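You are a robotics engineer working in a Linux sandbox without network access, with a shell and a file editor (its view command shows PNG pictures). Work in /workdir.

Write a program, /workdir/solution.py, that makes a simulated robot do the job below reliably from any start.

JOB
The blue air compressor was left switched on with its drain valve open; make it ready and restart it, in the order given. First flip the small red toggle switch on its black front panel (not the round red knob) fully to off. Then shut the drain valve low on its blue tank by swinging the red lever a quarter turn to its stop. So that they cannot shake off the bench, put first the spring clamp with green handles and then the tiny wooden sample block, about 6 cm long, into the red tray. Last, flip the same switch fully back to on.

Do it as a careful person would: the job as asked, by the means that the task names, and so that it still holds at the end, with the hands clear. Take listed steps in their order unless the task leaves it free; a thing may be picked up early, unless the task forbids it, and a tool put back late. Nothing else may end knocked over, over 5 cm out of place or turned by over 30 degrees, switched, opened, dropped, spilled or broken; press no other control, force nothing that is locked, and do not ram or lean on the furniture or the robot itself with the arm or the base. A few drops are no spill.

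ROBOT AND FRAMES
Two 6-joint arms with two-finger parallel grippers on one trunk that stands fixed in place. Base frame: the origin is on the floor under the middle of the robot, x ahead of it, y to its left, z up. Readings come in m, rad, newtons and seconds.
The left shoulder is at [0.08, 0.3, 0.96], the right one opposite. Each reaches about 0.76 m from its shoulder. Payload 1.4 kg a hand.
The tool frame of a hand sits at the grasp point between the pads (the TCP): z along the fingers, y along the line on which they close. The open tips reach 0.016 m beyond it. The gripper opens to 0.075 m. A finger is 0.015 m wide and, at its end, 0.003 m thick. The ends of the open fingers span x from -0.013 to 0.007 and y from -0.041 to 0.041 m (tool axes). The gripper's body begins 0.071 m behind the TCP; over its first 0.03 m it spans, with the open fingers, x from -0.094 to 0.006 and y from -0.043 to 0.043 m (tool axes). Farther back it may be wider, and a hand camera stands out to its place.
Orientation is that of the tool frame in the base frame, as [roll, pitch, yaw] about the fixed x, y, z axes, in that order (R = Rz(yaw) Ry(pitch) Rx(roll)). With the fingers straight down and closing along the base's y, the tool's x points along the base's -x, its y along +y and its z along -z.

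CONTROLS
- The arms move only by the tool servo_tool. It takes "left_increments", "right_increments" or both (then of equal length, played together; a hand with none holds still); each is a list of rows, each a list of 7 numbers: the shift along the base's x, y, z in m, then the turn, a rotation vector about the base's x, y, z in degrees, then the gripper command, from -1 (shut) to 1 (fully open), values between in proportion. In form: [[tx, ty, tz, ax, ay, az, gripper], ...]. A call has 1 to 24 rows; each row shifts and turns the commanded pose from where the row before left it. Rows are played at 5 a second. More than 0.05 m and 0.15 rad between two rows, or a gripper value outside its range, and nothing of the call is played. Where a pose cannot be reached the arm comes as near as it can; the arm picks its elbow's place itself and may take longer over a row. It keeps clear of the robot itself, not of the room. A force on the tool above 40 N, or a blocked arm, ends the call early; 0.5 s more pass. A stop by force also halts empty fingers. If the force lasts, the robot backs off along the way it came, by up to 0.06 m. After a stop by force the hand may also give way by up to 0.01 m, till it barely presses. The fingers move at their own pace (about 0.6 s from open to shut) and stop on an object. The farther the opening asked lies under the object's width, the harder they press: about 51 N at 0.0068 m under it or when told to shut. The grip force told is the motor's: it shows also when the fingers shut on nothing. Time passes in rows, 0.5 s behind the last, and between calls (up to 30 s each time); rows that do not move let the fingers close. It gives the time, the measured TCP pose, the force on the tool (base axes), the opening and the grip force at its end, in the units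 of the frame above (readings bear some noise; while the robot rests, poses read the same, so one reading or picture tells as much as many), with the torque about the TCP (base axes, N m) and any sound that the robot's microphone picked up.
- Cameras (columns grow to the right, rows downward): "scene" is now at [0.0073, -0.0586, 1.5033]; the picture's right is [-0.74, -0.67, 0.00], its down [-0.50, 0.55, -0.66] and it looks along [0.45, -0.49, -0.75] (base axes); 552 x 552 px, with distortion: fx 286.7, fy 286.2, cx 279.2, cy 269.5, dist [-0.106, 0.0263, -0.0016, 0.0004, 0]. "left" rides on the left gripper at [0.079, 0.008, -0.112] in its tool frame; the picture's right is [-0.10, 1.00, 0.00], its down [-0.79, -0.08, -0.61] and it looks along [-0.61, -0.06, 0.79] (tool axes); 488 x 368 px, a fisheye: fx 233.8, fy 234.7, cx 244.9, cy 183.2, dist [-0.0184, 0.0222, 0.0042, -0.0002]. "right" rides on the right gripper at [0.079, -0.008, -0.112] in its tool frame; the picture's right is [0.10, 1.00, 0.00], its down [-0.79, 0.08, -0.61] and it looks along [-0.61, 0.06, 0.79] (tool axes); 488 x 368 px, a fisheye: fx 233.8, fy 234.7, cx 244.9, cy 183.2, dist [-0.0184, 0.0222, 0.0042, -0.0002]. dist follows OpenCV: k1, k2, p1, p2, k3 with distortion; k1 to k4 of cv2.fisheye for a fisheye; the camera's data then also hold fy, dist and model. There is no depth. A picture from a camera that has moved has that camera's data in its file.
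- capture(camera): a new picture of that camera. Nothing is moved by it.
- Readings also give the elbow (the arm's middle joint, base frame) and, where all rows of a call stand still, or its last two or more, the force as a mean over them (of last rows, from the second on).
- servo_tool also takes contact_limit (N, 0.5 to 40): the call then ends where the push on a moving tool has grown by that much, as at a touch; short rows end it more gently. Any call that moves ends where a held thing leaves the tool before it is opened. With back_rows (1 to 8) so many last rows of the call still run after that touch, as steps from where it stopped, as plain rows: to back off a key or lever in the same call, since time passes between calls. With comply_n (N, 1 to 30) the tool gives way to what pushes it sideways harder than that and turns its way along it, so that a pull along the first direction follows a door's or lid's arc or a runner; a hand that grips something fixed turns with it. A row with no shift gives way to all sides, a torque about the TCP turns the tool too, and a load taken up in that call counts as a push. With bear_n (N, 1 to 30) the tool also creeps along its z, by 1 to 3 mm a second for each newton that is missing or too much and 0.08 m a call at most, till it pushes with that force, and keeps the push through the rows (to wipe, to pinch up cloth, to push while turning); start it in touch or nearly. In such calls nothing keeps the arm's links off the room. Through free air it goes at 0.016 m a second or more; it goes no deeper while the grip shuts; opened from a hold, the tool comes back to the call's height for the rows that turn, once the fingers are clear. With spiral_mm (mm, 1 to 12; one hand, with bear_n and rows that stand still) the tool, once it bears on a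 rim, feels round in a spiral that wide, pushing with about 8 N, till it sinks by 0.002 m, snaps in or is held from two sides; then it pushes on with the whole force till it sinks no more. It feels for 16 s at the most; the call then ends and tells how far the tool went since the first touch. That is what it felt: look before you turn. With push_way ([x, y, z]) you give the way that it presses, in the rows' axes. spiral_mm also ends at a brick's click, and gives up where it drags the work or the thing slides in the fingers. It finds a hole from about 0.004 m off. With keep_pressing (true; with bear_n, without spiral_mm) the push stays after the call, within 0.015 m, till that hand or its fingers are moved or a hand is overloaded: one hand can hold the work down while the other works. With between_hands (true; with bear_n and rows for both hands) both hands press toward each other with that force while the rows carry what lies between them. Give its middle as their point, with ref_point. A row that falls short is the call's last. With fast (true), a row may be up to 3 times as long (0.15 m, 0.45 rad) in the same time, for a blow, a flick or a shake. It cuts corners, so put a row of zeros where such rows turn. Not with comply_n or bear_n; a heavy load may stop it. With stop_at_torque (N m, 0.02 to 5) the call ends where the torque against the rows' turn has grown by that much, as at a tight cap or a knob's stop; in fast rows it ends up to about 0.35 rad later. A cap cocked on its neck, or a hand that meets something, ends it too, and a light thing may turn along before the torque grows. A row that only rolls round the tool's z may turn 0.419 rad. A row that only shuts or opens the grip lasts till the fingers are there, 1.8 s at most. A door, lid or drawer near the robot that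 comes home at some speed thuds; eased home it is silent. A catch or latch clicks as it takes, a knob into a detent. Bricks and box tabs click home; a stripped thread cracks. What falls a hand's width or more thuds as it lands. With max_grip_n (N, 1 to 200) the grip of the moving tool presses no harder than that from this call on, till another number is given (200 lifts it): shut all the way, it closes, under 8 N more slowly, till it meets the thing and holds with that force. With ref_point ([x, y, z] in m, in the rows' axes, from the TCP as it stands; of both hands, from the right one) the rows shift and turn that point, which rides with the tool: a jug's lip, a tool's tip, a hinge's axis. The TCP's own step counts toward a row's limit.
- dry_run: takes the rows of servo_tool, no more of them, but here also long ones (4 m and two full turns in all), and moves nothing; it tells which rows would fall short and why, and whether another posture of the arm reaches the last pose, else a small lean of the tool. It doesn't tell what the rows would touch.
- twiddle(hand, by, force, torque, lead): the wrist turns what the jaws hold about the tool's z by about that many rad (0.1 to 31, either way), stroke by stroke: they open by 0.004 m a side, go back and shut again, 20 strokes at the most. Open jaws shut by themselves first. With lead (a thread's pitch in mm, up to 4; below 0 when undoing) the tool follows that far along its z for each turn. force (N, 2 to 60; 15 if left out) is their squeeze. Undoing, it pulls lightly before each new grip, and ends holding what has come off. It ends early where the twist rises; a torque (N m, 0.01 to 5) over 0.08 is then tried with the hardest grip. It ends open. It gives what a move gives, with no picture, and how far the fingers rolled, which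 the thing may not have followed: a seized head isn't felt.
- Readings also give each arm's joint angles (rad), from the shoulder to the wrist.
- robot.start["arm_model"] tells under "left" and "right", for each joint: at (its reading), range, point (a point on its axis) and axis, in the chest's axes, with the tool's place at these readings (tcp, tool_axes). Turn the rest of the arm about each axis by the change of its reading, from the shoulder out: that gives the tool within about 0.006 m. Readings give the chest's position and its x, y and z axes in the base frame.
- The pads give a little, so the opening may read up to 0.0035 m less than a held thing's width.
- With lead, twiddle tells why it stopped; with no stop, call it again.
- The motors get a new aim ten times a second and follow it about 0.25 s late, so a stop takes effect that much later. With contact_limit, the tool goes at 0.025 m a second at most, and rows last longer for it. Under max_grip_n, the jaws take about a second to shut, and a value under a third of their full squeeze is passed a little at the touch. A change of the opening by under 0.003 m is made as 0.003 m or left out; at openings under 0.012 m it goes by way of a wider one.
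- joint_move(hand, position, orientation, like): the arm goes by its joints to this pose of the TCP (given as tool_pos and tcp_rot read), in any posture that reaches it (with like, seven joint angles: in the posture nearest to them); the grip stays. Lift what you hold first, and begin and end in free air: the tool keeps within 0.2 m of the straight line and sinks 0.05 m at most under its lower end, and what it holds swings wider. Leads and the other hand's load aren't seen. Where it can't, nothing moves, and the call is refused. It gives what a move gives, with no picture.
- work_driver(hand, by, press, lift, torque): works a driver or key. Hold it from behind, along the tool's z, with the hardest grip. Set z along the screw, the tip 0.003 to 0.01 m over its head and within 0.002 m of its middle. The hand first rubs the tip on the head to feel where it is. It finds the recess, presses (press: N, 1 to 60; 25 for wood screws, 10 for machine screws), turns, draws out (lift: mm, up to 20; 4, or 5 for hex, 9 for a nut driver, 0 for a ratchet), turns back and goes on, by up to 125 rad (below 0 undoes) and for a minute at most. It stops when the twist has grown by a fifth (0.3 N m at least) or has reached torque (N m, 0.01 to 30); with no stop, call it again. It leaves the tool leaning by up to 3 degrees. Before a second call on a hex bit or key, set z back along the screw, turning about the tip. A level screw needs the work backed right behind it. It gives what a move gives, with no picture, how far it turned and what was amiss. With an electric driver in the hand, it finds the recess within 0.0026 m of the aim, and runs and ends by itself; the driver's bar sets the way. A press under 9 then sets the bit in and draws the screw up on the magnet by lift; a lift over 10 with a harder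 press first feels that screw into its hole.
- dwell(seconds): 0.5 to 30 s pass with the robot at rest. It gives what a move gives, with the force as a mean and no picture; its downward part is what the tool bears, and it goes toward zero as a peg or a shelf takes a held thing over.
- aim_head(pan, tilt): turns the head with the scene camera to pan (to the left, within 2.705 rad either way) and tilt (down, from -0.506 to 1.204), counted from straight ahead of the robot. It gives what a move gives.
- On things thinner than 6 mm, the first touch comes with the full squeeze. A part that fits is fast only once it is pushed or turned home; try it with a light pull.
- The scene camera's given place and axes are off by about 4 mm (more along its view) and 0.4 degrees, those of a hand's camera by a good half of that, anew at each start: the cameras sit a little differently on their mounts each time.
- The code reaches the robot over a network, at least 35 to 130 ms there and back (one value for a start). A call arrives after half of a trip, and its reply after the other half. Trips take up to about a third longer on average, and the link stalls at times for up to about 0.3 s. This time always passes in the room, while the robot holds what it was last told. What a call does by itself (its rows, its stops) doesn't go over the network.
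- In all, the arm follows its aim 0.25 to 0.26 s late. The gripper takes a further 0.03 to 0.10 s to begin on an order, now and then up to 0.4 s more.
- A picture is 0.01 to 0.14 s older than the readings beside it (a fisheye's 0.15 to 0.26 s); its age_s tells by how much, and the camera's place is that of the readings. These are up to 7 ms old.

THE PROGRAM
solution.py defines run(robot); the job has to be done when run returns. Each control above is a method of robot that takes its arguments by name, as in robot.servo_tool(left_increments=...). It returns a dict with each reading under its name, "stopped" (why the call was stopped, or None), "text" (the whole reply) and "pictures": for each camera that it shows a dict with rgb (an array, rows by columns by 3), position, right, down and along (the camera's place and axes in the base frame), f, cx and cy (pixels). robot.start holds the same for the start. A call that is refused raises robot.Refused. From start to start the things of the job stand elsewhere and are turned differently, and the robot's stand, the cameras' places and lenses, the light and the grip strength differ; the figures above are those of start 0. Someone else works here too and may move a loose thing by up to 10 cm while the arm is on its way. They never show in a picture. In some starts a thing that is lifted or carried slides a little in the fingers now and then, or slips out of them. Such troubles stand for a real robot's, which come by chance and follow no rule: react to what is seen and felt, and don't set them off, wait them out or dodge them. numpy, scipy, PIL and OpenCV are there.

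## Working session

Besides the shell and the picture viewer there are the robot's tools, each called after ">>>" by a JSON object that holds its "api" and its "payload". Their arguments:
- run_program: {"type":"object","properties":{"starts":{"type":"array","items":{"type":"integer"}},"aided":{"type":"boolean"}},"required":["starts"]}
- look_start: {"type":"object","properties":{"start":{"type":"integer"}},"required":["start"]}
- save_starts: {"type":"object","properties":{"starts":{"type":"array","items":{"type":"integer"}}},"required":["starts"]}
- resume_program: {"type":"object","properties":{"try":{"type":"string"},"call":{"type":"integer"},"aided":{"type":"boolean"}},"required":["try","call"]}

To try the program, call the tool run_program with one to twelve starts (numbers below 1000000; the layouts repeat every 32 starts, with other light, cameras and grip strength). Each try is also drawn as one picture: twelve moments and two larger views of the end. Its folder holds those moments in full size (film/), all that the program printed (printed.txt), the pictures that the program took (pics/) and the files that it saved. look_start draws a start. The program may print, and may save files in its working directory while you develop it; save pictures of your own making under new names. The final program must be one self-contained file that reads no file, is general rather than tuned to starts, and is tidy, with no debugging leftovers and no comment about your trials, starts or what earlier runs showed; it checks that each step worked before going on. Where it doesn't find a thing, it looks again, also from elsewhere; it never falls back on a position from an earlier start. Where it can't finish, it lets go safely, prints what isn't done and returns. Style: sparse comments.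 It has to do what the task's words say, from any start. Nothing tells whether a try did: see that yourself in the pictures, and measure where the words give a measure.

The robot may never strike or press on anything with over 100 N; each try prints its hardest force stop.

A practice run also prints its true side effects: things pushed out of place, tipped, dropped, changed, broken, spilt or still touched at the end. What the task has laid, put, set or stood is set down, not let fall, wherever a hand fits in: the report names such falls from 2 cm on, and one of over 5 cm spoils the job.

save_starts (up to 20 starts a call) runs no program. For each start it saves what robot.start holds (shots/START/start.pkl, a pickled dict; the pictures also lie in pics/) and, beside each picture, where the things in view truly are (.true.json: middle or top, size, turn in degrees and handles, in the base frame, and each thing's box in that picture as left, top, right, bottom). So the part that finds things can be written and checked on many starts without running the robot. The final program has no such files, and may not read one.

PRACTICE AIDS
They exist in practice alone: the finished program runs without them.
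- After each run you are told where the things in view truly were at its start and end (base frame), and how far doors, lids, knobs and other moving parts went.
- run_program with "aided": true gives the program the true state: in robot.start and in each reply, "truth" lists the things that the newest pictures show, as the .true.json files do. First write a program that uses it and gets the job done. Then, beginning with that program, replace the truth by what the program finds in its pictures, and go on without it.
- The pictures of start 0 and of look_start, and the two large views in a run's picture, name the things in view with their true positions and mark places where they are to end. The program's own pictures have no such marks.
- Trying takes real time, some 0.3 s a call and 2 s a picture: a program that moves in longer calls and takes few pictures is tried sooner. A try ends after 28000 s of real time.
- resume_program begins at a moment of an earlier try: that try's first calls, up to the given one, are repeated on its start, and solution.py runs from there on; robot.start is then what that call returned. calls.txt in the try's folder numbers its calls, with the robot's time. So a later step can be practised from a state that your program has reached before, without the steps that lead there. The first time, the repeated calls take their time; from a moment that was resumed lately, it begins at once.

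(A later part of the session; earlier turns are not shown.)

```bash
cd /workdir; cat dev/parts/50_arm* dev/parts/60_world*
```

```text
class Trouble(Exception):
    """A step cannot be done."""


class Arm:
    """One arm. `read` holds its joint readings; `error`, which the hand camera measures, makes them true."""

    FRICTION = np.array([4, 14, 8, 6, 5, 3]) * 1e-3
    STIFFNESS = np.array([80, 80, 80, 10, 10, 10])
    DOUBT = np.array([12, 15, 20, 45, 35, 35]) * 1e-3

    def __init__(self, robot, side):
        self.robot, self.side, self.sign = robot, side, 1 if side == 'left' else -1
        self.chain = Chain(robot.start['arm_model'][side], np.array(robot.start['chest position']))
        self.error, self.grip = np.zeros(6), 1.0
        self.load, self.origin = [], None  # the parts of a held thing in the tool frame, and where it was taken
        self.note(robot.start)
        self.aim, self.adrift = self.read.copy(), False
        self.drag = np.array([-self.FRICTION, self.FRICTION])  # how far each joint trails its aim, either way
        view, (p, R) = View(robot.start['pictures'][side]), self.pose()
        self.camera = view.moved(R.T @ (view.p - p), R.T @ view.R)

    def note(self, reply):
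        R = Rotation.from_euler('xyz', reply[self.side + '_tcp_rot']).as_matrix()
        self.read = self.chain.ik(np.array(reply[self.side + '_tool_pos']), R)[0]
        self.width, self.reply = reply[self.side + '_width'], reply
        self.force = np.array(reply[self.side + '_ft_force'])  # dev

    @property
    def q(self):
        return self.read + self.error

    def pose(self):
        return self.chain.fk(self.q)

    def solve(self, p, R):
        """Joint angles for poses, and the angle that is left to the nearest joint limit."""
        q, beyond = self.chain.ik(p, R)
        spare = np.minimum(q - self.error - self.chain.low - [0, 0, 0.25, 0, 0, 0], self.chain.high - q + self.error)
        return q, np.where(beyond > 0, -1.0, spare.min(-1))

    def raised(self, q, height):
        """The shoulder alone lifts the hand: nearly straight up, and within reach from any posture."""
        radius = np.linalg.norm((self.chain.fk(q)[0] - self.chain.base)[..., :2], axis=-1) - self.chain.links[0]
        return q - (height / radius)[..., None] * np.eye(6)[1]

    def gaps(self, q, opening, poses, without=()):
        """Distance of fingers and of the rest to the things' boxes, and the height of the rest over the bench."""
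        p, R = self.chain.fk(q)
        fingers, rest = hand_points(opening)
        fingers, rest = carried(np.vstack([fingers, *self.load]), p, R), carried(rest, p, R)
        joints = self.chain.joints(q)
        links = np.stack([joints[..., 1, :] * (1 - t) + joints[..., 2, :] * t for t in (0.0, 0.4, 0.7, 1.0)] +
                         [joints[..., 3, :] + 0.01 * UP], -2)
        return (distance(fingers, poses, without).min(-1),
                np.minimum(distance(rest, poses, without).min(-1), distance(links, poses, without).min(-1) - LINK_RADIUS),
                np.minimum(rest[..., 2].min(-1), links[..., 2].min(-1) - LINK_RADIUS) - BENCH)

    def between(self, knots, step):
        """Joint angles along a path, the TCP going about `step` from one to the next."""
        out = [knots[0]]
        for a, b in zip(knots[:-1], knots[1:]):
            p, R = self.chain.fk(np.linspace(a, b, 9))
            turns = Rotation.from_matrix(R[1:] @ np.swapaxes(R[:-1], 1, 2)).magnitude()
            length = 8 * max(np.linalg.norm(np.diff(p, axis=0), axis=1).max(), 0.3 * turns.max())
            out += list(np.linspace(a, b, int(length / step) + 2)[1:])
        return np.array(out)

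    def play(self, aims, step=0.035, **options):
        """Leads the motors' aim through these readings. False if the robot stopped on the way."""
        aims = np.clip(aims, self.chain.low + [0.01, 0.01, 0.15, 0.01, 0.01, 0.01], self.chain.high - 0.01)
        p, R = self.chain.fk(self.between([self.aim, *aims], step))
        turns = Rotation.from_matrix(R[1:] @ np.swapaxes(R[:-1], 1, 2)).as_rotvec(degrees=True)
        rows = np.c_[np.diff(p, axis=0), turns, np.full(len(turns), self.grip)]
        for part in np.array_split(rows, (len(rows) + 23) // 24):
            reply = self.robot.servo_tool(**{self.side + '_increments': part.tolist()}, **options)
            self.note(reply)
            if reply['stopped']:
                self.aim, self.adrift = self.read.copy(), True
                trace('STOPPED', reply['stopped'])  # dev
                return False
        self.aim = aims[-1]
        return True

    def go(self, *path, step=0.035, within=None):
        """Moves through true joint angles, each aimed ahead by what friction holds it back. False if it is blocked."""
        path = np.array(path) - self.error
        goal = self.chain.fk(path[-1])
        for attempt in range(5 if within else 1):
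            start, lead, aims = self.read, self.aim - self.read, []
            for a, b in zip([start, *path], path):
                lead = np.select([b - a > 0.002, b - a < -0.002],
                                 [np.maximum(lead, self.drag[1]), np.minimum(lead, self.drag[0])], lead)
                aims += [a + lead, b + lead]
            if not self.play(aims, step):
                return False
            lag, moved = self.aim - self.read, self.read - start
            p, R = self.chain.fk(self.read)
            miss = np.linalg.norm(p - goal[0]), Rotation.from_matrix(R @ goal[1].T).magnitude()
            trace('  go', self.side[0], attempt, np.round((p - goal[0]) * 1000, 1), '%.1f deg' % (miss[1] / DEG), 'moved', np.round(moved * 1000), 'lag', np.round(lag * 1000), level=2)  # dev
            if (np.abs(lag) > 0.045 + self.FRICTION).any():
                trace('BLOCKED')  # dev
                self.play([self.read])
                return False
            if len(path) == 1 and np.abs(moved).max() < 0.4:
                self.drag += 0.5 * (lag - self.drag) * (np.outer([-1, 1], moved) > 0.003)
            if within and miss[0] < within and miss[1] < 12 * within:
                break
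            path = path[-1:]
        return True

    def press(self, force):
        """Pushes with the fingertips by setting each joint's aim off as far as its stiffness asks."""
        p, R = self.chain.fk(self.read + np.vstack([np.zeros(6), 1e-5 * np.eye(6)]))
        tips = p + R @ TIP
        self.play([self.read + (tips[1:] - tips[0]) / 1e-5 @ force / self.STIFFNESS], step=0.02)

    def recover(self):
        """After a stop the motors' aim is not known; a move by the joints, in free air, sets it anew."""
        if self.adrift:
            keys = {'position': '_tool_pos', 'orientation': '_tcp_rot', 'like': '_joint angles'}
            try:
                reply = self.robot.joint_move(hand=self.side, **{k: self.reply[self.side + v] for k, v in keys.items()})
            except self.robot.Refused:
                return
            self.aim, self.adrift = self.read.copy(), False
            self.note(reply)

    def draw_back(self, way):
        p, R = self.pose()
        self.go(self.solve(p - way * R[:, 2], R)[0], step=0.02)

    def set_grip(self, width):
        self.grip = float(np.clip(2 * width / 0.075 - 1, -1, 1))

    def open_to(self, width, **options):
        self.set_grip(width)
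        self.play([self.aim], **options)

    def travel(self, goal, poses, within=None):
        """Goes to `goal` over the things on the bench, raising both ends of the way as much as is needed."""
        self.recover()
        start, routes = self.q, []
        for up, down in itertools.product((0.0, 0.05, 0.12, 0.22), repeat=2):
            a, b = self.raised(start, up), self.raised(goal, down)
            for fold in (0.0, 0.5):
                middle = (a + b) / 2 + fold * np.array([0, -1.0, 0.8, 0, 0, 0])
                knots = [start] + [a] * (up > 0) + [middle] * (fold > 0) + [b] * (down > 0) + [goal]
                if (np.array(knots[1:-1]).reshape(-1, 6) > self.chain.high - 0.03).any():
                    continue
                q = self.between(knots, 0.02)
                fingers, rest, height = self.gaps(q, self.width, poses)
                p, R = self.chain.fk(q)
                tips = carried(np.vstack([TIP, *self.load]), p, R)[..., 2].min(-1) - BENCH
                away = np.minimum(*(np.linalg.norm((p - end)[:, :2], axis=1) for end in p[[0, -1]]))
                gap = np.minimum(np.minimum(fingers, rest), np.where(away > 0.03, np.minimum(tips, height) - CLUTTER, 1))
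                routes.append((short(gap, 0.045).sum() + 0.004 * len(q), gap.min() - min(gap[0], gap[-1], 0.02), knots))
        _, margin, knots = min(routes, key=lambda route: route[0] + 100 * (route[1] < -0.008))
        trace(' travel', self.side, len(knots), 'cost %.2f margin %.3f' % (_, margin), level=2)  # dev
        if margin < -0.008:
            raise Trouble('no free way for the %s arm' % self.side)
        if not self.go(*knots[1:], within=within):
            raise Trouble('the %s arm was stopped on its way' % self.side)

    def views(self, view):
        """A picture of the hand camera as a function that gives its View for any joint angles."""
        view = view.moved(self.camera.p, self.camera.R).without(hand_parts(self.width)[:3] + self.load, 4)

        def at(q):
            p, R = self.chain.fk(q)
            return view.moved(p + R @ view.p, R @ view.R)
        return at

    def look(self):
        """A new picture, as a function that gives its View for any joint error."""
        self.note(self.robot.dwell(seconds=0.5))
        at, read = self.views(View(self.robot.capture(camera=self.side)['pictures'][self.side])), self.read
        return lambda error: at(read + error)

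    def vantage(self, q, shape, poses):
        """Joint angles that hover near `q` and bring as much of a shape into sight as can be."""
        (p, R), at = self.chain.fk(q), self.views(self.camera)
        shift, height = np.array(list(itertools.product((-0.03, 0.0, 0.03, 0.06, 0.09), (HOVER, HOVER + 0.03)))).T
        q, spare = self.solve(p + np.outer(shift, R[:, 0] * [1, 1, 0]) / np.hypot(*R[:2, 0]), R)
        q = self.raised(q, height)
        fingers, rest, height_of_rest = self.gaps(q, 0.075, poses)
        sight = [np.mean([match(view.moved(view.p + [*off, 0], view.R), shape)[1] for off in grid(0.02, 0.02)[::2]])
                 for view in map(at, q)]
        cost = 2 * height + np.abs(shift) / 2 + 2 * short(np.minimum(fingers, rest), 0.035) + (spare < 0.04) * 10
        return q[(cost + short(height_of_rest, CLUTTER) - sight).argmin()]

    def lookout(self, place, poses):
        """The cost and the joint angles for seeing all round a place from as steeply above as can be."""
        heading = np.arctan2(*(place - self.chain.base[:2])[::-1])
        slant, yaw, pitch, roll = DEG * np.array(list(itertools.product(
            range(0, 41, 10), range(-40, 41, 20), range(30, 91, 10), range(-110, 111, 55)))).T
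        R = tool_rot(heading + yaw, pitch, roll)
        p = np.r_[place, BENCH] + 0.27 * (rot(2, heading) @ rot(1, -slant))[..., 2] - R @ self.camera.p
        q, spare = self.solve(p, R)
        view, around = self.camera.without(hand_parts(self.width)[:3], 4), grid(0.09, 0.045) + place
        hidden = sample(view.hidden.astype(np.float32), view.project((np.c_[around, np.full(25, BENCH)] - p[:, None]) @ R), 1.0)
        cost = 3 * hidden.mean(1) + slant + 0.1 * np.abs(q - self.q).max(1) + 10 * (spare < 0.05)
        best = np.argsort(cost)[:80]
        cost = cost[best] + 10 * short(np.min(self.gaps(q[best], self.width, poses), 0), 0.04)
        return cost.min(), q[best[cost.argmin()]]

    def hidden_in(self, view):
        joints = self.chain.joints(self.q)
        cube = box(*[(-0.048, 0.048)] * 3) @ rot(2, self.q[0]).T
        links = np.vstack([np.linspace(a, b, 6) for a, b in zip(joints[:-1], joints[1:])])[:, None] + cube
        parts = [*links, *(carried(part, *self.pose()) for part in hand_parts(self.width))]
        return view.without([part for part in parts if ((part - view.p) @ view.R[:, 2]).min() > 0.05], 4)


class World:
    """What is known of the bench: poses (x, y, yaw) of its things and the angles of switch and lever."""

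    def __init__(self, robot):
        self.robot, self.arms = robot, [Arm(robot, side) for side in ('left', 'right')]
        self.poses, self.forms, self.angles = {}, {}, np.array([SWITCH_THROW, np.pi / 2])
        self.refuted = []  # places where the head camera saw a thing and the hand camera did not
        self.handled, self.edge = set(), -1.0
        self.eye = self.without_arms(View(robot.start['pictures']['scene']))
        self.centre = self.eye.onto_level(self.eye.p + self.eye.R[:, 2], BENCH)

    def rest(self, arm):
        """A posture high up and off to the side of the work."""
        dx, dy = self.centre - arm.chain.base[:2]
        return np.array([np.clip(np.arctan2(dy, dx) + arm.sign * 70 * DEG, -1.6, 1.6), -0.5, 1.75, 0.55, 0, 0])

    def wake(self):
        for arm in self.arms:
            p, R = arm.pose()
            lifted = arm.solve(p + np.linspace(0, max(BENCH + 0.1 - p[2], 0), 3)[1:, None] * UP, R)[0]
            arm.go(*lifted, arm.raised(lifted[-1], 0.12), np.r_[arm.q[0], self.rest(arm)[1:]], self.rest(arm))

    def employ(self, arm):
        """Parks all arms but this one."""
        for other in self.arms:
            if other is not arm and np.abs(other.q - self.rest(other)).max() > 0.25:
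                other.travel(self.rest(other), self.poses)

    def overview(self, spot):
        """A picture of the head camera, aimed at a spot on the bench."""
        self.robot.aim_head(pan=float(np.arctan2(spot[1], spot[0])),
                            tilt=float(min(np.arctan2(self.eye.p[2] - BENCH, np.hypot(*spot)), 1.2)))
        self.robot.dwell(seconds=0.5)
        return self.without_arms(View(self.robot.capture(camera='scene')['pictures']['scene']))

    def without_arms(self, view):
        for arm in self.arms:
            view = arm.hidden_in(view)
        return view

    def survey(self):
        """Finds compressor and tray with the head camera, and the timber that stands in the way."""
        first = self.centre
        for turn in (0.0, 0.3, -0.3, 0.7, -0.7, 1.2, -1.2):
            self.centre = rot(2, turn)[:2, :2] @ first
            self.employ(None)
            pose = find_compressor(self.overview(self.centre), compressor_shape(*self.angles))
            if pose is None:
                continue
            self.poses['compressor'], self.centre = pose, placed(np.array([-0.26, -0.03, 0]), pose)[:2]
            self.employ(None)
            view = self.overview(rot(2, turn / 2)[:2, :2] @ self.centre)
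            self.poses['compressor'] = fitted(view, compressor_shape(*self.angles), pose)
            self.edge = bench_edge(view, self.poses['compressor'])
            if self.spot(view, [TRAY], 0.6):
                self.mind_timber(view, self.eye)
                for name in FORMS:
                    self.spot(view, self.looks_of(name), 0.62)
                return
        raise Trouble('compressor and tray were not found')

    def mind_timber(self, *views):
        for view in views:
            if 'timber' not in self.poses:
                self.spot(view, [TIMBER], 0.7)

    def looks_of(self, name):
        return FORMS[name] if name in self.handled else FORMS[name][:1]

    def keep(self, thing, pose):
        self.forms[thing.name], self.poses[thing.name] = thing, pose
        if thing is CLAMP and 'block' in self.poses and distance(np.r_[self.poses['block'][:2], BENCH], {'clamp': pose}) <= 0:
            del self.poses['block']

    def others(self, *names):
        """The parts of the things on the bench but these."""
        shapes = {key: thing.shape for key, thing in self.forms.items() if key not in names}
        shapes['compressor'] = [(None, HOUSING), (None, TANK)]
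        return [placed(corners, self.poses[key]) for key in shapes.keys() & self.poses for _, corners in shapes[key]]

    def in_tray(self, places, slack=0.0):
        x, y, yaw = self.poses['tray']
        return (np.abs((places[..., :2] - [x, y]) @ rot(2, yaw)[:2, :2]) - slack < TRAY_FLOOR_HALF).all(-1)

    def floor(self, pose):
        return TRAY_FLOOR * self.in_tray(pose)

    def edges(self, thing, pose):
        """The parts of a thing that it is fitted by, raised if it lies in the tray."""
        lift = self.floor(pose) * UP if thing.grips else 0.0
        return [(channel, corners + lift) for channel, corners in thing.shape[:thing.known_by]]

    def belief(self, view, thing, pose):
        """The rating of a thing at a pose, without what stands in front of it; 0 where it cannot be."""
        x, y, yaw = self.poses['compressor']
        if (pose[:2] - [x, y]) @ [np.cos(yaw), np.sin(yaw)] < self.edge:
            return 0.0
        if not thing.grips:
            return rating(view, thing, pose)
        ends = placed(np.vstack([np.vstack([c, c.mean(0)]) for _, c in self.edges(thing, pose)]), pose)
        sight = (view.p - ends) / np.linalg.norm(view.p - ends, axis=1, keepdims=True)
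        rays = ends + np.arange(0, 0.12, 0.004)[:, None, None] * sight
        screens = [placed(box(*ranges), self.poses[name]) for name in self.forms.keys() & self.poses.keys() - {thing.name, 'block'}
                   for ranges, outside in box_distances(rays, name, self.poses[name]) if outside.min() < 0]
        return rating(view.without(screens, 0), thing, pose, self.floor(pose))

    def spot(self, view, forms, least, not_at=()):
        """Looks for a thing all over the work place."""
        name, found = forms[0].name, [(0.0, 0.0, None, None)]
        beyond = [] if view.fisheye else [placed(box((self.edge - 0.02, self.edge - 0.3), (y, y + 0.1), (0,)),
                                                 self.poses['compressor']) for y in np.arange(-0.5, 0.5, 0.1)]
        areas = [(view.without(beyond + (self.others(name) if name != 'tray' else []), 1), self.centre, 0.36)]
        if forms[0].grips:
            areas.append((view.without(self.others(name, 'tray'), 0), self.poses['tray'][:2], 0.12))
        for rank, thing in enumerate(forms):
            for part, centre, reach in areas:
                for pose in candidates(part, thing, centre, reach, 0.12):
                    pose = fitted(part, self.edges(thing, pose), pose)
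                    if all(np.hypot(*(pose - p)[:2]) > 0.03 for p in not_at):
                        score = self.belief(part, thing, pose)
                        far = max(np.hypot(*(pose[:2] - self.centre)) - 0.25, 0)
                        found.append((score - far - 0.1 * (rank > 0) if score > least else 0.0, score, thing, pose))
            if max(entry[0] for entry in found) > 0.7:
                break
        merit, score, thing, pose = max(found, key=lambda entry: entry[0])
        trace('spot', name, np.round(sorted((f[0] for f in found), reverse=True)[:4], 2), versus(name, pose))  # dev
        if merit > 0:
            self.keep(thing, pose)
            snap(view, [at_pose(thing.shape, pose)], name)  # dev
        return merit > 0

    def landmarks(self, arm, views, with_tray):
        """The known things that a hand's picture shows, and the arm's error as measured by them."""
        compressor = at_pose(compressor_shape(*self.angles), self.poses['compressor'])[2:]
        for marks in [at_pose(TRAY.shape, self.poses['tray']) + compressor] * with_tray + [compressor]:
            if match(views(arm.error), marks)[1].sum() > 0.35:
                error = align(views, arm.error, arm.DOUBT, marks)
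                error = refine(lambda x: (views(x), marks), error, arm.error, arm.DOUBT, (10, 6, 4, 3))
                clear, sight = match(views(error), marks)
                sure = clear @ sight > 1.2 if marks is compressor else clear[0] > 0.75 and sight[0] > 0.3
                if sure and np.abs((error - arm.error) / arm.DOUBT).max() < 3:
                    return marks, error
        return [], arm.error

    def look_down(self, arm, forms, near, reach=0.13):
        """Looks for a thing with the hand camera, and measures the arm's error by it and by its neighbours."""
        views, name = arm.look(), forms[0].name
        marks, error = self.landmarks(arm, views, name != 'tray')
        searched = views(error).without(self.others(name, 'tray', 'clamp', 'block'), 2)

        def fit(thing, pose, doubt):
            edges, guess = self.edges(thing, pose), np.r_[error, pose]
            x = refine(lambda x: (views(x[:6]), at_pose(edges, x[6:]) + marks), guess, guess,
                       np.r_[arm.DOUBT, doubt], (10, 7, 5, 3, 2))
            expected = np.hypot(*(x[6:8] - near[:2])) < 0.025 and abs(wrap(x[8] - near[2], thing.period)) < 0.2
            return self.belief(views(x[:6]), thing, x[6:]) + 0.15 * expected, thing, x

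        best = fit(self.forms.get(name, forms[0]), near, (0.006, 0.006, 0.06))
        for thing in forms:
            if best[0] < 0.85:
                fits = [fit(thing, pose, (0.05, 0.05, 0.5)) for pose in candidates(searched, thing, near[:2], reach, 0.045)]
                best = max(best, *fits, key=lambda entry: entry[0] - 0.1 * (entry[1] is not forms[0]))
        score, thing, x = best
        if score < 0.62:
            trace('look', name, 'NOT SEEN %.2f' % score); snap(views(error), [marks] * bool(marks), 'miss')  # dev
            return False
        x[8] = near[2] + wrap(x[8] - near[2], thing.period)
        trace('look', name, arm.side, '%.2f' % score, 'marks %d' % len(marks), np.round(x[:6] * 1000), 'dp', np.round((arm.chain.fk(arm.read + x[:6])[0] - arm.chain.fk(arm.read)[0]) * 1000), 'change', np.round((x[6:] - near) * [1000, 1000, 57]), versus(name, x[6:]))  # dev
        snap(views(x[:6]), [at_pose(self.edges(thing, x[6:]), x[6:]) + marks], name)  # dev
        arm.error = x[:6]
        self.keep(thing, x[6:])
        self.mind_timber(views(arm.error))
        return True

    def look_over(self, name, near):
        """Looks for a thing from above a place, with the hand that gets there best."""
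        (cost, q), arm = min(((arm.lookout(near[:2], self.poses), arm) for arm in self.arms), key=lambda o: o[0][0])
        trace('lookout', arm.side, '%.2f' % cost, np.round(q, 2))  # dev
        if cost > 4:
            return False
        self.employ(arm)
        arm.travel(q, self.poses)
        return self.look_down(arm, self.looks_of(name), near, 0.17)

    def look_at_panel(self, arm):
        """Measures the arm's error against the compressor, and reads switch and lever."""
        views, guess = arm.look(), np.r_[0.8 * arm.error, self.poses['compressor'], self.angles]
        doubt = np.r_[arm.DOUBT, 0.002, 0.002, 0.02, 0.4, 0.4]

        def model(x):
            return views(x[:6]), at_pose(compressor_shape(*x[9:]), x[6:9])
        x = np.r_[align(views, arm.error, arm.DOUBT, model(guess)[1]), guess[6:]]
        x = refine(model, x, guess, doubt, (8, 6, 4))
        for part, control in enumerate((SWITCH, VALVE)):
            trials = [np.r_[x[:9 + part], angle, x[10 + part:]] for angle in np.linspace(*control.ends, 13)]
            x = max(trials, key=lambda trial: redness(*model(trial), part))
        guess[9:] = x[9:]
        x = refine(model, x, guess, doubt, (5, 4, 3, 2))
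        clear, sight = match(*model(x))
        snap(model(x)[0], [model(x)[1]], 'panel')  # dev
        trace('panel', arm.side, np.round(x[:6] * 1000), 'dp', np.round((arm.chain.fk(arm.read + x[:6])[0] - arm.chain.fk(arm.read)[0]) * 1000), 'angles', np.round(x[9:] / DEG, 1), 'true', now('compressor switch'), now('tank drain valve'), np.round(clear, 1), np.round(sight[:2], 1))  # dev
        if clear @ sight < 1.2:
            return np.zeros(2, bool)
        read = (clear[:2] > 0.55) & (sight[:2] > 0.4)
        arm.error, self.poses['compressor'], self.angles = x[:6], x[6:9], np.where(read, x[9:], self.angles)
        return read
```

```bash
cd /workdir; cat dev/parts/70_controls* dev/parts/80_carry* dev/parts/90_run*
```

```text
# The arms are too soft to push switch or lever over, but they twist well: each is pinched and turned about its axis.

class Control(NamedTuple):
    name: str
    part: int
    ends: tuple
    slack: float  # how near to an end it must be seen
    snaps: bool
    pivot: np.ndarray
    axis: tuple
    points: tuple  # where the handle points at angle 0
    radius: float  # where it is pinched
    size: tuple  # its length and width between the pads
    pad: float  # how far beyond the TCP the pads take it
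    lead: float  # how far the jaws may be turned ahead of it
    box: tuple
    pitches: range
    rolls: range


SWITCH = Control('switch', 0, (-SWITCH_THROW, SWITCH_THROW), 12 * DEG, True, SWITCH_PIVOT, (0, 1, 0), (-1, 0, 0),
                 0.016, (0.02, 0.007), 0.008, 27 * DEG, PADDLE_BOX, range(-20, 21, 2), range(-95, -84, 5))
VALVE = Control('valve', 1, (0.0, np.pi / 2), 4 * DEG, False, VALVE_PIVOT, (-1, 0, 0), (0, -1, 0),
                0.019, (0.048, 0.0124), 0.002, 82 * DEG, LEVER_BOX, range(8, 33, 4), range(-112, -69, 6))
STAND_OFF = 0.055


def plan_stroke(world, control, goal, most_lead):
    """The arm, the opening, the turning axis and the poses (p, R) of the best stroke toward `goal`."""
    pose, angle = world.poses['compressor'], np.clip(world.angles[control.part], *control.ends)
    frame, pivot = rot(2, pose[2]), placed(control.pivot, pose)
    along = frame @ Rotation.from_rotvec(angle * np.array(control.axis)).apply(control.points)
    axis = frame @ control.axis * (1 if goal > np.mean(control.ends) else -1)
    yaw, pitch, roll, swivel = np.array(list(itertools.product(
        range(-35, 26, 5), control.pitches, control.rolls, (0, 1)))).T
    R = frame @ tool_rot(yaw * DEG, pitch * DEG, roll * DEG)
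    lead = wrap(np.arctan2(-R[..., 1] @ along, R[..., 1] @ np.cross(axis, along)) - 0.7, np.pi) + 0.7
    askew = np.abs(R[..., 1] @ axis)
    keep = (lead > 0) & (lead < most_lead) & (askew < 0.37)
    dislike = 3 * askew ** 2 + (yaw * DEG) ** 2 + 0.2 * swivel
    R, lead, swivel, dislike = (values[keep, None] for values in (R, lead, swivel, dislike))
    opening = min(0.072, np.dot(control.size, [np.sin(lead.max()), np.cos(lead.max())]) + 0.022)
    turns = np.arange(0, abs(goal - angle) + 0.27, 0.1)
    if control.snaps:  # the squeeze draws the paddle in line with the jaws, and it goes the last bit by itself
        dislike = dislike + 10 * np.maximum(abs(goal - angle) - 0.15 - turns - lead, 0) + turns
    else:
        dislike = dislike + 3 * (turns[-1] - turns)
    swing = Rotation.from_rotvec(turns[:, None] * axis).as_matrix()
    # The handle can swivel between the pads, which lets the fingers keep their heading.
    heading = apply(np.swapaxes(swing @ R, -1, -2), R[..., 2])
    R = swing @ R @ rot(1, swivel * np.arctan2(heading[..., 0], heading[..., 2]))
    p = pivot + control.radius * swing @ along - R @ [-0.002, 0, control.pad]
    best = (np.inf,)
    for arm in world.arms:
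        q, spare = arm.solve(p, R)
        back, spare_back = arm.solve(p - STAND_OFF * R[..., 2], R)
        fine = np.cumprod((spare > 0.03) & (spare_back > 0.03), 1) > 0
        fingers, rest, height = np.minimum(*(arm.gaps(j[fine], opening, world.poses, [control.box]) for j in (q, back)))
        cost = np.full(fine.shape, np.inf)
        cost[fine] = np.where((fingers > 0) & (rest > 0.004) & (height > 0.012), 0, np.inf)
        cost[fine] += 3 * short(rest, 0.025) + 2 * short(height, 0.04) + short(fingers, 0.005) + short(spare[fine], 0.2)
        cost = np.maximum.accumulate(cost, 1) + dislike
        cost[:, :2] = np.inf
        k, last = np.unravel_index(cost.argmin(), cost.shape)
        if cost[k, last] < best[0]:
            best = cost[k, last], arm, opening, axis, p[k, :last + 1], R[k, :last + 1]
            note = 'stroke %s %s from %.0f: cost %.2f ypr %s sw %d lead %.0f turn %.0f open %.3f gaps %s' % (control.name, arm.side, angle / DEG, cost[k, last], np.round(Rotation.from_matrix(frame.T @ R[k, 0] @ LEVEL.T).as_euler('ZYX', degrees=True)), swivel[k, 0], lead[k, 0] / DEG, turns[last] / DEG, opening, np.round(np.min(arm.gaps(q[k, :last + 1], opening, world.poses, [control.box]), 1) * 1000))  # dev
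    if best[0] == np.inf:
        raise Trouble('the %s is out of reach' % control.name)
    trace(note)  # dev
    return best[1:]


def twist(arm, stroke, axis, limit):
    """Takes a pinched handle through the stroke's joint angles. True if it would not follow."""
    start = arm.read - stroke[0]
    for before, q in zip(stroke, stroke[1:]):
        moved = arm.play([start + q + np.clip(q - before, -1.3 * arm.FRICTION, 1.3 * arm.FRICTION)], step=0.02)
        behind = Rotation.from_matrix(arm.chain.fk(arm.aim)[1] @ arm.chain.fk(arm.read)[1].T).as_rotvec() @ axis
        trace('  twist %.3f' % behind, 'width', arm.width, 'lag', np.round((arm.aim - arm.read) * 1000), arm.force)  # dev
        if behind > limit or not moved:
            return True
    return False


def set_control(world, control, goal):
    """Turns a control to one of its ends, stroke by stroke, until the hand camera shows it there."""
    twist_limit, most_lead = 0.125, control.lead
    for _ in range(9):
        angle, planned = world.angles[control.part], world.poses['compressor']
        arm, opening, axis, places, axes = plan_stroke(world, control, goal, most_lead)

        def joints(back=0.0):
            p, R = shifted(places, axes, planned, world.poses['compressor'])
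            return arm.solve(p - back * R[..., 2], R)[0]

        def inspect():
            for back in (0.0, 0.03, -0.02):
                if back:
                    arm.go(joints(STAND_OFF + back)[0])
                if world.look_at_panel(arm)[control.part]:
                    return world.angles[control.part]
            raise Trouble('the %s cannot be made out' % control.name)

        world.employ(arm)
        arm.set_grip(opening)
        arm.travel(joints(STAND_OFF)[0], world.poses)
        if abs(inspect() - angle) > 0.3:
            if abs(world.angles[control.part] - goal) < control.slack:
                return
            continue
        arm.go(joints(0.028)[0], within=0.002)
        world.look_at_panel(arm)
        arm.go(joints(0.028)[0], within=0.002)
        if not arm.go(joints()[0], step=0.012, within=0.002):
            arm.draw_back(0.03)
            continue
        arm.open_to(0.0, max_grip_n=200)
        trace('pinched', arm.width, 'force', arm.force)  # dev
        first = arm.pose()[1]
        stalled = arm.width > 0.003 and twist(arm, joints(), axis, twist_limit)
        turned = Rotation.from_matrix(arm.pose()[1] @ first.T).as_rotvec() @ axis
        arm.play([arm.read])
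        arm.open_to(min(arm.width + 0.018, opening))
        if control.snaps:
            arm.draw_back(0.006)
            arm.press(3.5 * np.sign(goal) * UP)
            trace('pressed', np.round((arm.aim - arm.read) * 1000), arm.force)  # dev
            arm.play([arm.read])
        arm.draw_back(0.045)
        arm.recover()
        arm.go(joints(STAND_OFF)[0])
        world.angles[control.part] = goal if control.snaps else max(angle - turned, goal)
        if abs(inspect() - goal) < control.slack:
            return
        twist_limit = min(twist_limit + 0.03 * stalled, 0.2)
        most_lead = max(most_lead - 0.15 * control.snaps, 0.15)
    raise Trouble('the %s did not get to its stop' % control.name)


# Carrying: arm, hold and resting place are chosen together by what they cost in clearance and reach.

RELEASE = 0.014


class Hold(NamedTuple):
    """A hand's pose in the frame of the thing that it takes."""
    p: np.ndarray
    R: np.ndarray
    opening: float

    def at(self, pose, floor=0.0):
        turn = rot(2, pose[..., 2])
        return apply(turn, self.p) + pose * [1, 1, 0] + (BENCH + floor) * UP, turn @ self.R


class Way(NamedTuple):
    """A way to hold a thing, the fingers leaning about the line on which they close."""
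    arm: Arm
    thing: Thing
    place: float
    heading: float
    width: float
    lean: float

    def hold(self, margin=RELEASE, tilt=0.0):
        opening, top = min(self.width + margin, 0.074), self.thing.shape[0][1][:, 2].max()
        R = rot(2, self.heading) @ rot(1, self.lean) @ rot(0, tilt) @ np.diag([-1.0, 1.0, -1.0])
        p = [self.place, 0, 0] - R @ [-0.002, 0, 0.008]
        p[2] = max(top - 0.03, 0.003) - (box((-0.01, 0.007), (-opening / 2, opening / 2), TIP[2:]) @ R[2]).min()
        return Hold(p, R, opening)

    def strain(self, world, hold, poses, floor=0.0):
        """How awkward it is to come down on the thing at these poses."""
        q, spare = self.arm.solve(*hold.at(poses, floor))
        cost, fine = np.full(len(q), np.inf), spare > 0.04
        if fine.any():
            column = self.arm.raised(q[fine, None], np.array([0, 0.025, 0.06, HOVER]))
            fingers, rest, height = np.min(self.arm.gaps(column, hold.opening, world.poses, [self.thing.name]), -1)
            cost[fine] = np.where((fingers > 0.001) & (rest > 0.005) & (height > 0.012), 0, np.inf)
            cost[fine] += 3 * short(fingers, 0.015) + 3 * short(rest, 0.028) + short(height, 0.04) + short(spare[fine], 0.25)
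        return cost

    def joints(self, world, hold, pose, height=0.0):
        return self.arm.raised(self.arm.solve(*hold.at(pose, world.floor(pose)))[0], height)

    def holding(self):
        return abs(self.arm.width + 0.002 - self.width) < 0.008

    def pick(self, world):
        """The cost and the hold for taking the thing where it lies."""
        pose, options = world.poses[self.thing.name], []
        for margin, tilt in itertools.product((0.028, 0.016), (0.0, -10 * DEG, 10 * DEG)):
            hold = self.hold(margin, tilt)
            away = np.abs(self.joints(world, hold, pose, HOVER) - self.arm.q).max()
            cost = 2 * abs(tilt) + self.lean ** 2 + 2 * short(hold.opening - self.width, 0.028) + 0.25 * min(away, 0.8)
            options.append((cost + self.strain(world, hold, pose[None], world.floor(pose))[0], hold))
        return min(options, key=lambda option: option[0])

    def landings(self, world, poses, costs):
        """The most promising of these resting places and a sample of the others, with their full costs."""
        spare = self.arm.solve(*self.hold().at(poses))[1]
        order = np.argsort(costs + short(spare, 0.25))
        order = order[(spare[order] > 0.04) & np.isfinite(costs[order])]
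        order = np.r_[order[:30], order[30::len(order) // 90 + 1]]
        return poses[order], costs[order] + self.strain(world, self.hold(), poses[order])


def ways(world, thing):
    return [Way(arm, thing, place, heading + flip, width, lean * DEG) for arm, (place, heading, width), flip, lean
            in itertools.product(world.arms, thing.grips, (0, np.pi), range(-48, 49, 8))]


def footprints(world, thing, places, step):
    """Poses of a thing at these places, how far each is from other things, and which of its points are in the tray."""
    tray = world.poses['tray']
    poses = np.array([(*place, tray[2] + yaw) for place in places for yaw in np.arange(0, 2 * np.pi, step)])
    corners = np.unique(np.vstack([np.vstack([c, (c + c.mean(0)) / 2]) for _, c in thing.shape]) * [1, 1, 0], axis=0)
    points = carried(corners + (BENCH + 0.01) * UP, poses * [1, 1, 0], rot(2, poses[:, 2]))
    return poses, distance(points, world.poses, [thing.name]).min(1), world.in_tray(points)


def tray_places(world, thing):
    tray = world.poses['tray']
    poses, gap, within = footprints(world, thing, grid(0.1, 0.011) @ rot(2, tray[2])[:2, :2].T + tray[:2], 15 * DEG)
    keep = within.all(1) & (gap > 0.003)
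    poses, costs = poses[keep], 10 * short(gap[keep], 0.022)
    if thing.name == 'clamp' and 'block' in world.poses and not world.in_tray(world.poses['block']):
        following = world.forms['block']
        free = tray_places(world, following)
        wishes = [(way.landings(world, *free), min(way.pick(world)[0], 2.5)) for way in ways(world, following)]
        wanted, worth = np.vstack([at for (at, _), _ in wishes]), np.concatenate([c + first for (_, c), first in wishes])
        best = np.argsort(worth)[:500]
        points = carried(following.shape[0][1] * [1, 1, 0.5] + BENCH * UP, wanted[best] * [1, 1, 0], rot(2, wanted[best, 2]))
        costs += [np.min(worth[best] + 4 * short(distance(points, {'clamp': pose}).min(1), 0.022), initial=6)
                  for pose in poses]
    return poses, costs


def plan_carry(world, name, may_relay):
    """The way to hold a thing, and a place on the bench if it first has to be put nearer."""
    thing = world.forms[name]
    free, options = tray_places(world, thing), ways(world, thing)
    taking = np.array([way.pick(world)[0] for way in options])
    laying = np.array([way.landings(world, *free)[1].min(initial=np.inf) for way in options])
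    k = (taking + laying).argmin()
    best = taking[k] + laying[k], k, None
    if may_relay and best[0] > laying.min() + 3:
        poses, gap, within = footprints(world, thing, world.centre + grid(0.08, 0.026), 30 * DEG)
        keep = (gap > 0.025) & ~within.any(1)
        poses = poses[keep]
        onward = np.min([options[j].strain(world, options[j].hold(0.028), poses) + options[j].lean ** 2 + laying[j]
                         for j in laying.argsort()[:5]], 0) + short(gap[keep], 0.05) + 2
        for k in taking.argsort()[:8]:
            places, costs = options[k].landings(world, poses, onward)
            if taking[k] + costs.min(initial=np.inf) < best[0]:
                best = taking[k] + costs.min(), k, places[costs.argmin()]
    cost, k, relay = best
    if cost == np.inf:
        raise Trouble('the %s is out of reach' % name)
    trace('carry', name, options[k].arm.side, 'cost %.2f pick %.2f lay %.2f (best %.2f) lean %.0f width %.3f ' % (cost, taking[k], laying[k], laying.min(), options[k].lean / DEG, options[k].width), 'RELAY' * (relay is not None))  # dev
    return options[k], relay


def differs(a, b):
    return np.hypot(*(a - b)[:2]) > 0.015 or abs(wrap(a[2] - b[2])) > 0.15


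def take(world, way):
    """Comes down on a thing, looking at it from two heights, and lifts it. False if it has to be planned anew."""
    arm, name = way.arm, way.thing.name
    world.employ(arm)
    limit, near, misses = way.pick(world)[0] + 1.5, False, 0
    for _ in range(7):
        (cost, hold), before = way.pick(world), world.poses[name]
        if cost > limit or world.forms[name] is not way.thing:
            return False
        arm.set_grip(hold.opening)
        if near:
            arm.travel(way.joints(world, hold, before, 0.04), world.poses, within=0.004)
        else:
            arm.travel(arm.vantage(way.joints(world, hold, before), at_pose(way.thing.shape, before), world.poses), world.poses)
        seen = world.look_down(arm, world.looks_of(name), before)
        if not seen and not near:
            if not world.look_over(name, before):
                world.refuted.append(world.poses.pop(name))
            return False
        misses, same = misses + (not seen), not differs(before, world.poses[name])
        if near and same and (seen or misses > 1):
            break
        near = seen and same
    else:
        return False
    pose = world.poses.pop(name)
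    world.handled.add(name)
    arm.go(way.joints(world, hold, pose, 0.025), within=0.002)
    if descend(arm, way.joints(world, hold, pose), 0.012):
        arm.go(way.joints(world, hold, pose), step=0.012, within=0.002)
        arm.open_to(0.0, max_grip_n=200)
    trace('gripped', name, arm.width, np.round((arm.pose()[0] - hold.at(pose)[0]) * 1000), arm.force)  # dev
    if not way.holding():
        arm.open_to(hold.opening)
        arm.go(arm.raised(arm.q, HOVER))
        return False
    arm.load, arm.origin = [(corners - way.hold().p) @ way.hold().R for _, corners in way.thing.shape], arm.q
    arm.go(arm.raised(arm.q, HOVER), step=0.02)
    trace('lifted', name, arm.width)  # dev
    return way.holding()


def descend(arm, q, slack):
    """Lowers a hand gently. False if it comes to rest on something on the way."""
    return arm.go(q, step=0.015) and arm.pose()[0][2] < arm.chain.fk(q)[0][2] + slack


def berth(world, way, like=None, failed=()):
    """The best pose in the tray for the held thing: of equal ones that most like a former choice, and none that failed."""
    poses, costs = way.landings(world, *tray_places(world, way.thing))
    if costs.min(initial=np.inf) == np.inf:
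        raise Trouble('no room for the %s in the tray' % way.thing.name)

    def apart(pose):
        return np.linalg.norm((poses - pose)[:, :2], axis=1) + 0.1 * np.abs(wrap(poses[:, 2] - pose[2]))
    if like is not None:
        costs += 3 * apart(like) + sum(5 * short(apart(pose), 0.04) for pose in failed)
    trace('berth', np.round(poses[costs.argmin()] - world.poses['tray'], 3), '%.2f' % costs.min())  # dev
    return poses[costs.argmin()]


def approach(world, way, failed):
    """Brings the held thing over the tray, and settles on a pose there by a look from the hand."""
    arm, pose = way.arm, berth(world, way)
    for _ in range(3):
        tray, before = world.poses['tray'], pose
        arm.travel(arm.vantage(way.joints(world, way.hold(), pose), at_pose(TRAY.shape, tray), world.poses), world.poses)
        seen = world.look_down(arm, [TRAY], tray)
        if not seen and not world.spot(world.overview(tray[:2]), [TRAY], 0.6):
            raise Trouble('the tray is not where it was')
        pose = berth(world, way, pose, failed)
        if seen and not differs(tray, world.poses['tray']) and abs(wrap(pose[2] - before[2])) < 0.6:
            break
    return pose


def lay(world, way, relay):
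    """Sets the held thing down in the tray or at the relay place, and looks where it has come to lie."""
    arm, hold, name, failed = way.arm, way.hold(), way.thing.name, []
    for slack in (0.016, 0.02, 0.025):
        pose = approach(world, way, failed) if relay is None else relay
        arm.travel(way.joints(world, hold, pose, 0.08), world.poses, within=0.003)
        if not way.holding():
            raise Trouble('the %s slipped' % name)
        above, down = (way.joints(world, hold, pose, height) for height in (0.025, -0.005))
        if descend(arm, above, slack) and arm.go(above, within=0.003) and descend(arm, down, slack + 0.005):
            break
        trace('NOT DOWN', np.round((arm.pose()[0] - hold.at(pose, world.floor(pose))[0]) * 1000), arm.force)  # dev
        arm.go(arm.raised(arm.q, 0.06), step=0.02)
        failed.append(pose)
    else:
        raise Trouble('the %s did not get down' % name)
    trace('down', arm.width, np.round((arm.pose()[0] - hold.at(pose, world.floor(pose))[0]) * 1000), arm.force)  # dev
    arm.open_to(hold.opening)
    arm.load, down = [], arm.q
    arm.go(arm.raised(down, 0.08), step=0.02)
    arm.travel(arm.vantage(down, at_pose(way.thing.shape, pose), world.poses), world.poses)
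    if not world.look_down(arm, world.looks_of(name), pose):
        world.look_over(name, pose)


def let_go(world):
    """Whatever still hangs in a hand is set down where it was taken."""
    for arm in world.arms:
        if arm.load and arm.width > 0.008:
            arm.travel(arm.raised(arm.origin, HOVER), world.poses)
            arm.go(arm.raised(arm.origin, 0.025), arm.origin, step=0.015, within=0.003)
            arm.open_to(min(arm.width + RELEASE, 0.075))
            arm.go(arm.raised(arm.q, HOVER))
        arm.load = []


def locate(world, name):
    """Finds a thing with the head camera, else with the hand cameras from all over the work place."""
    for turn in (0.0, 0.35, -0.35):
        world.employ(None)
        view = world.overview(rot(2, turn)[:2, :2] @ world.centre)
        world.spot(view, [TRAY], 0.6)
        world.mind_timber(view)
        if world.spot(view, world.looks_of(name), 0.62, world.refuted):
            if not world.in_tray(world.poses[name]):
                return
            pose = world.poses.pop(name)
            if world.look_over(name, pose):
                return
            world.refuted.append(pose)
    places = list(placed(box((-0.32, -0.16), (0.0, -0.19, 0.19), (0,)), world.poses['compressor']))
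    places.insert(0 if name in world.handled else len(places), world.poses['tray'])
    if not any(world.look_over(name, np.r_[place[:2], 0.0]) for place in places):
        world.refuted.clear()
        world.handled.add(name)
        raise Trouble('the %s was not found' % name)


def put_in_tray(world, name):
    world.poses.pop(name, None)
    relays = 0
    for _ in range(8):
        if name not in world.poses:
            locate(world, name)
        if world.in_tray(placed(np.vstack([c for _, c in world.forms[name].shape]), world.poses[name]), 0.01).all():
            return
        way, relay = plan_carry(world, name, relays < 2)
        try:
            if take(world, way):
                lay(world, way, relay)
                relays += relay is not None
        except Trouble as trouble:
            print('Trying again:', trouble)
        let_go(world)
    raise Trouble('the %s did not get into the tray' % name)


def run(robot):
    world = World(robot)
    steps = [('switch off', set_control, SWITCH, -SWITCH_THROW), ('drain valve shut', set_control, VALVE, 0.0),
             ('clamp into the tray', put_in_tray, 'clamp'), ('block into the tray', put_in_tray, 'block'),
             ('switch on', set_control, SWITCH, SWITCH_THROW)]
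    world.wake()
    for _ in range(4):
        try:
            let_go(world)
            world.survey()
            while steps:
                label, action, *arguments = steps[0]
                action(world, *arguments)
                print('Done:', label)
                steps.pop(0)
            break
        except (Trouble, robot.Refused) as trouble:
            print('Trouble:', trouble)
    try:
        let_go(world)
        world.employ(None)
    except (Trouble, robot.Refused) as trouble:
        print('Trouble:', trouble)
    if steps:
        print('Not done:', ', '.join(step[0] for step in steps))
```

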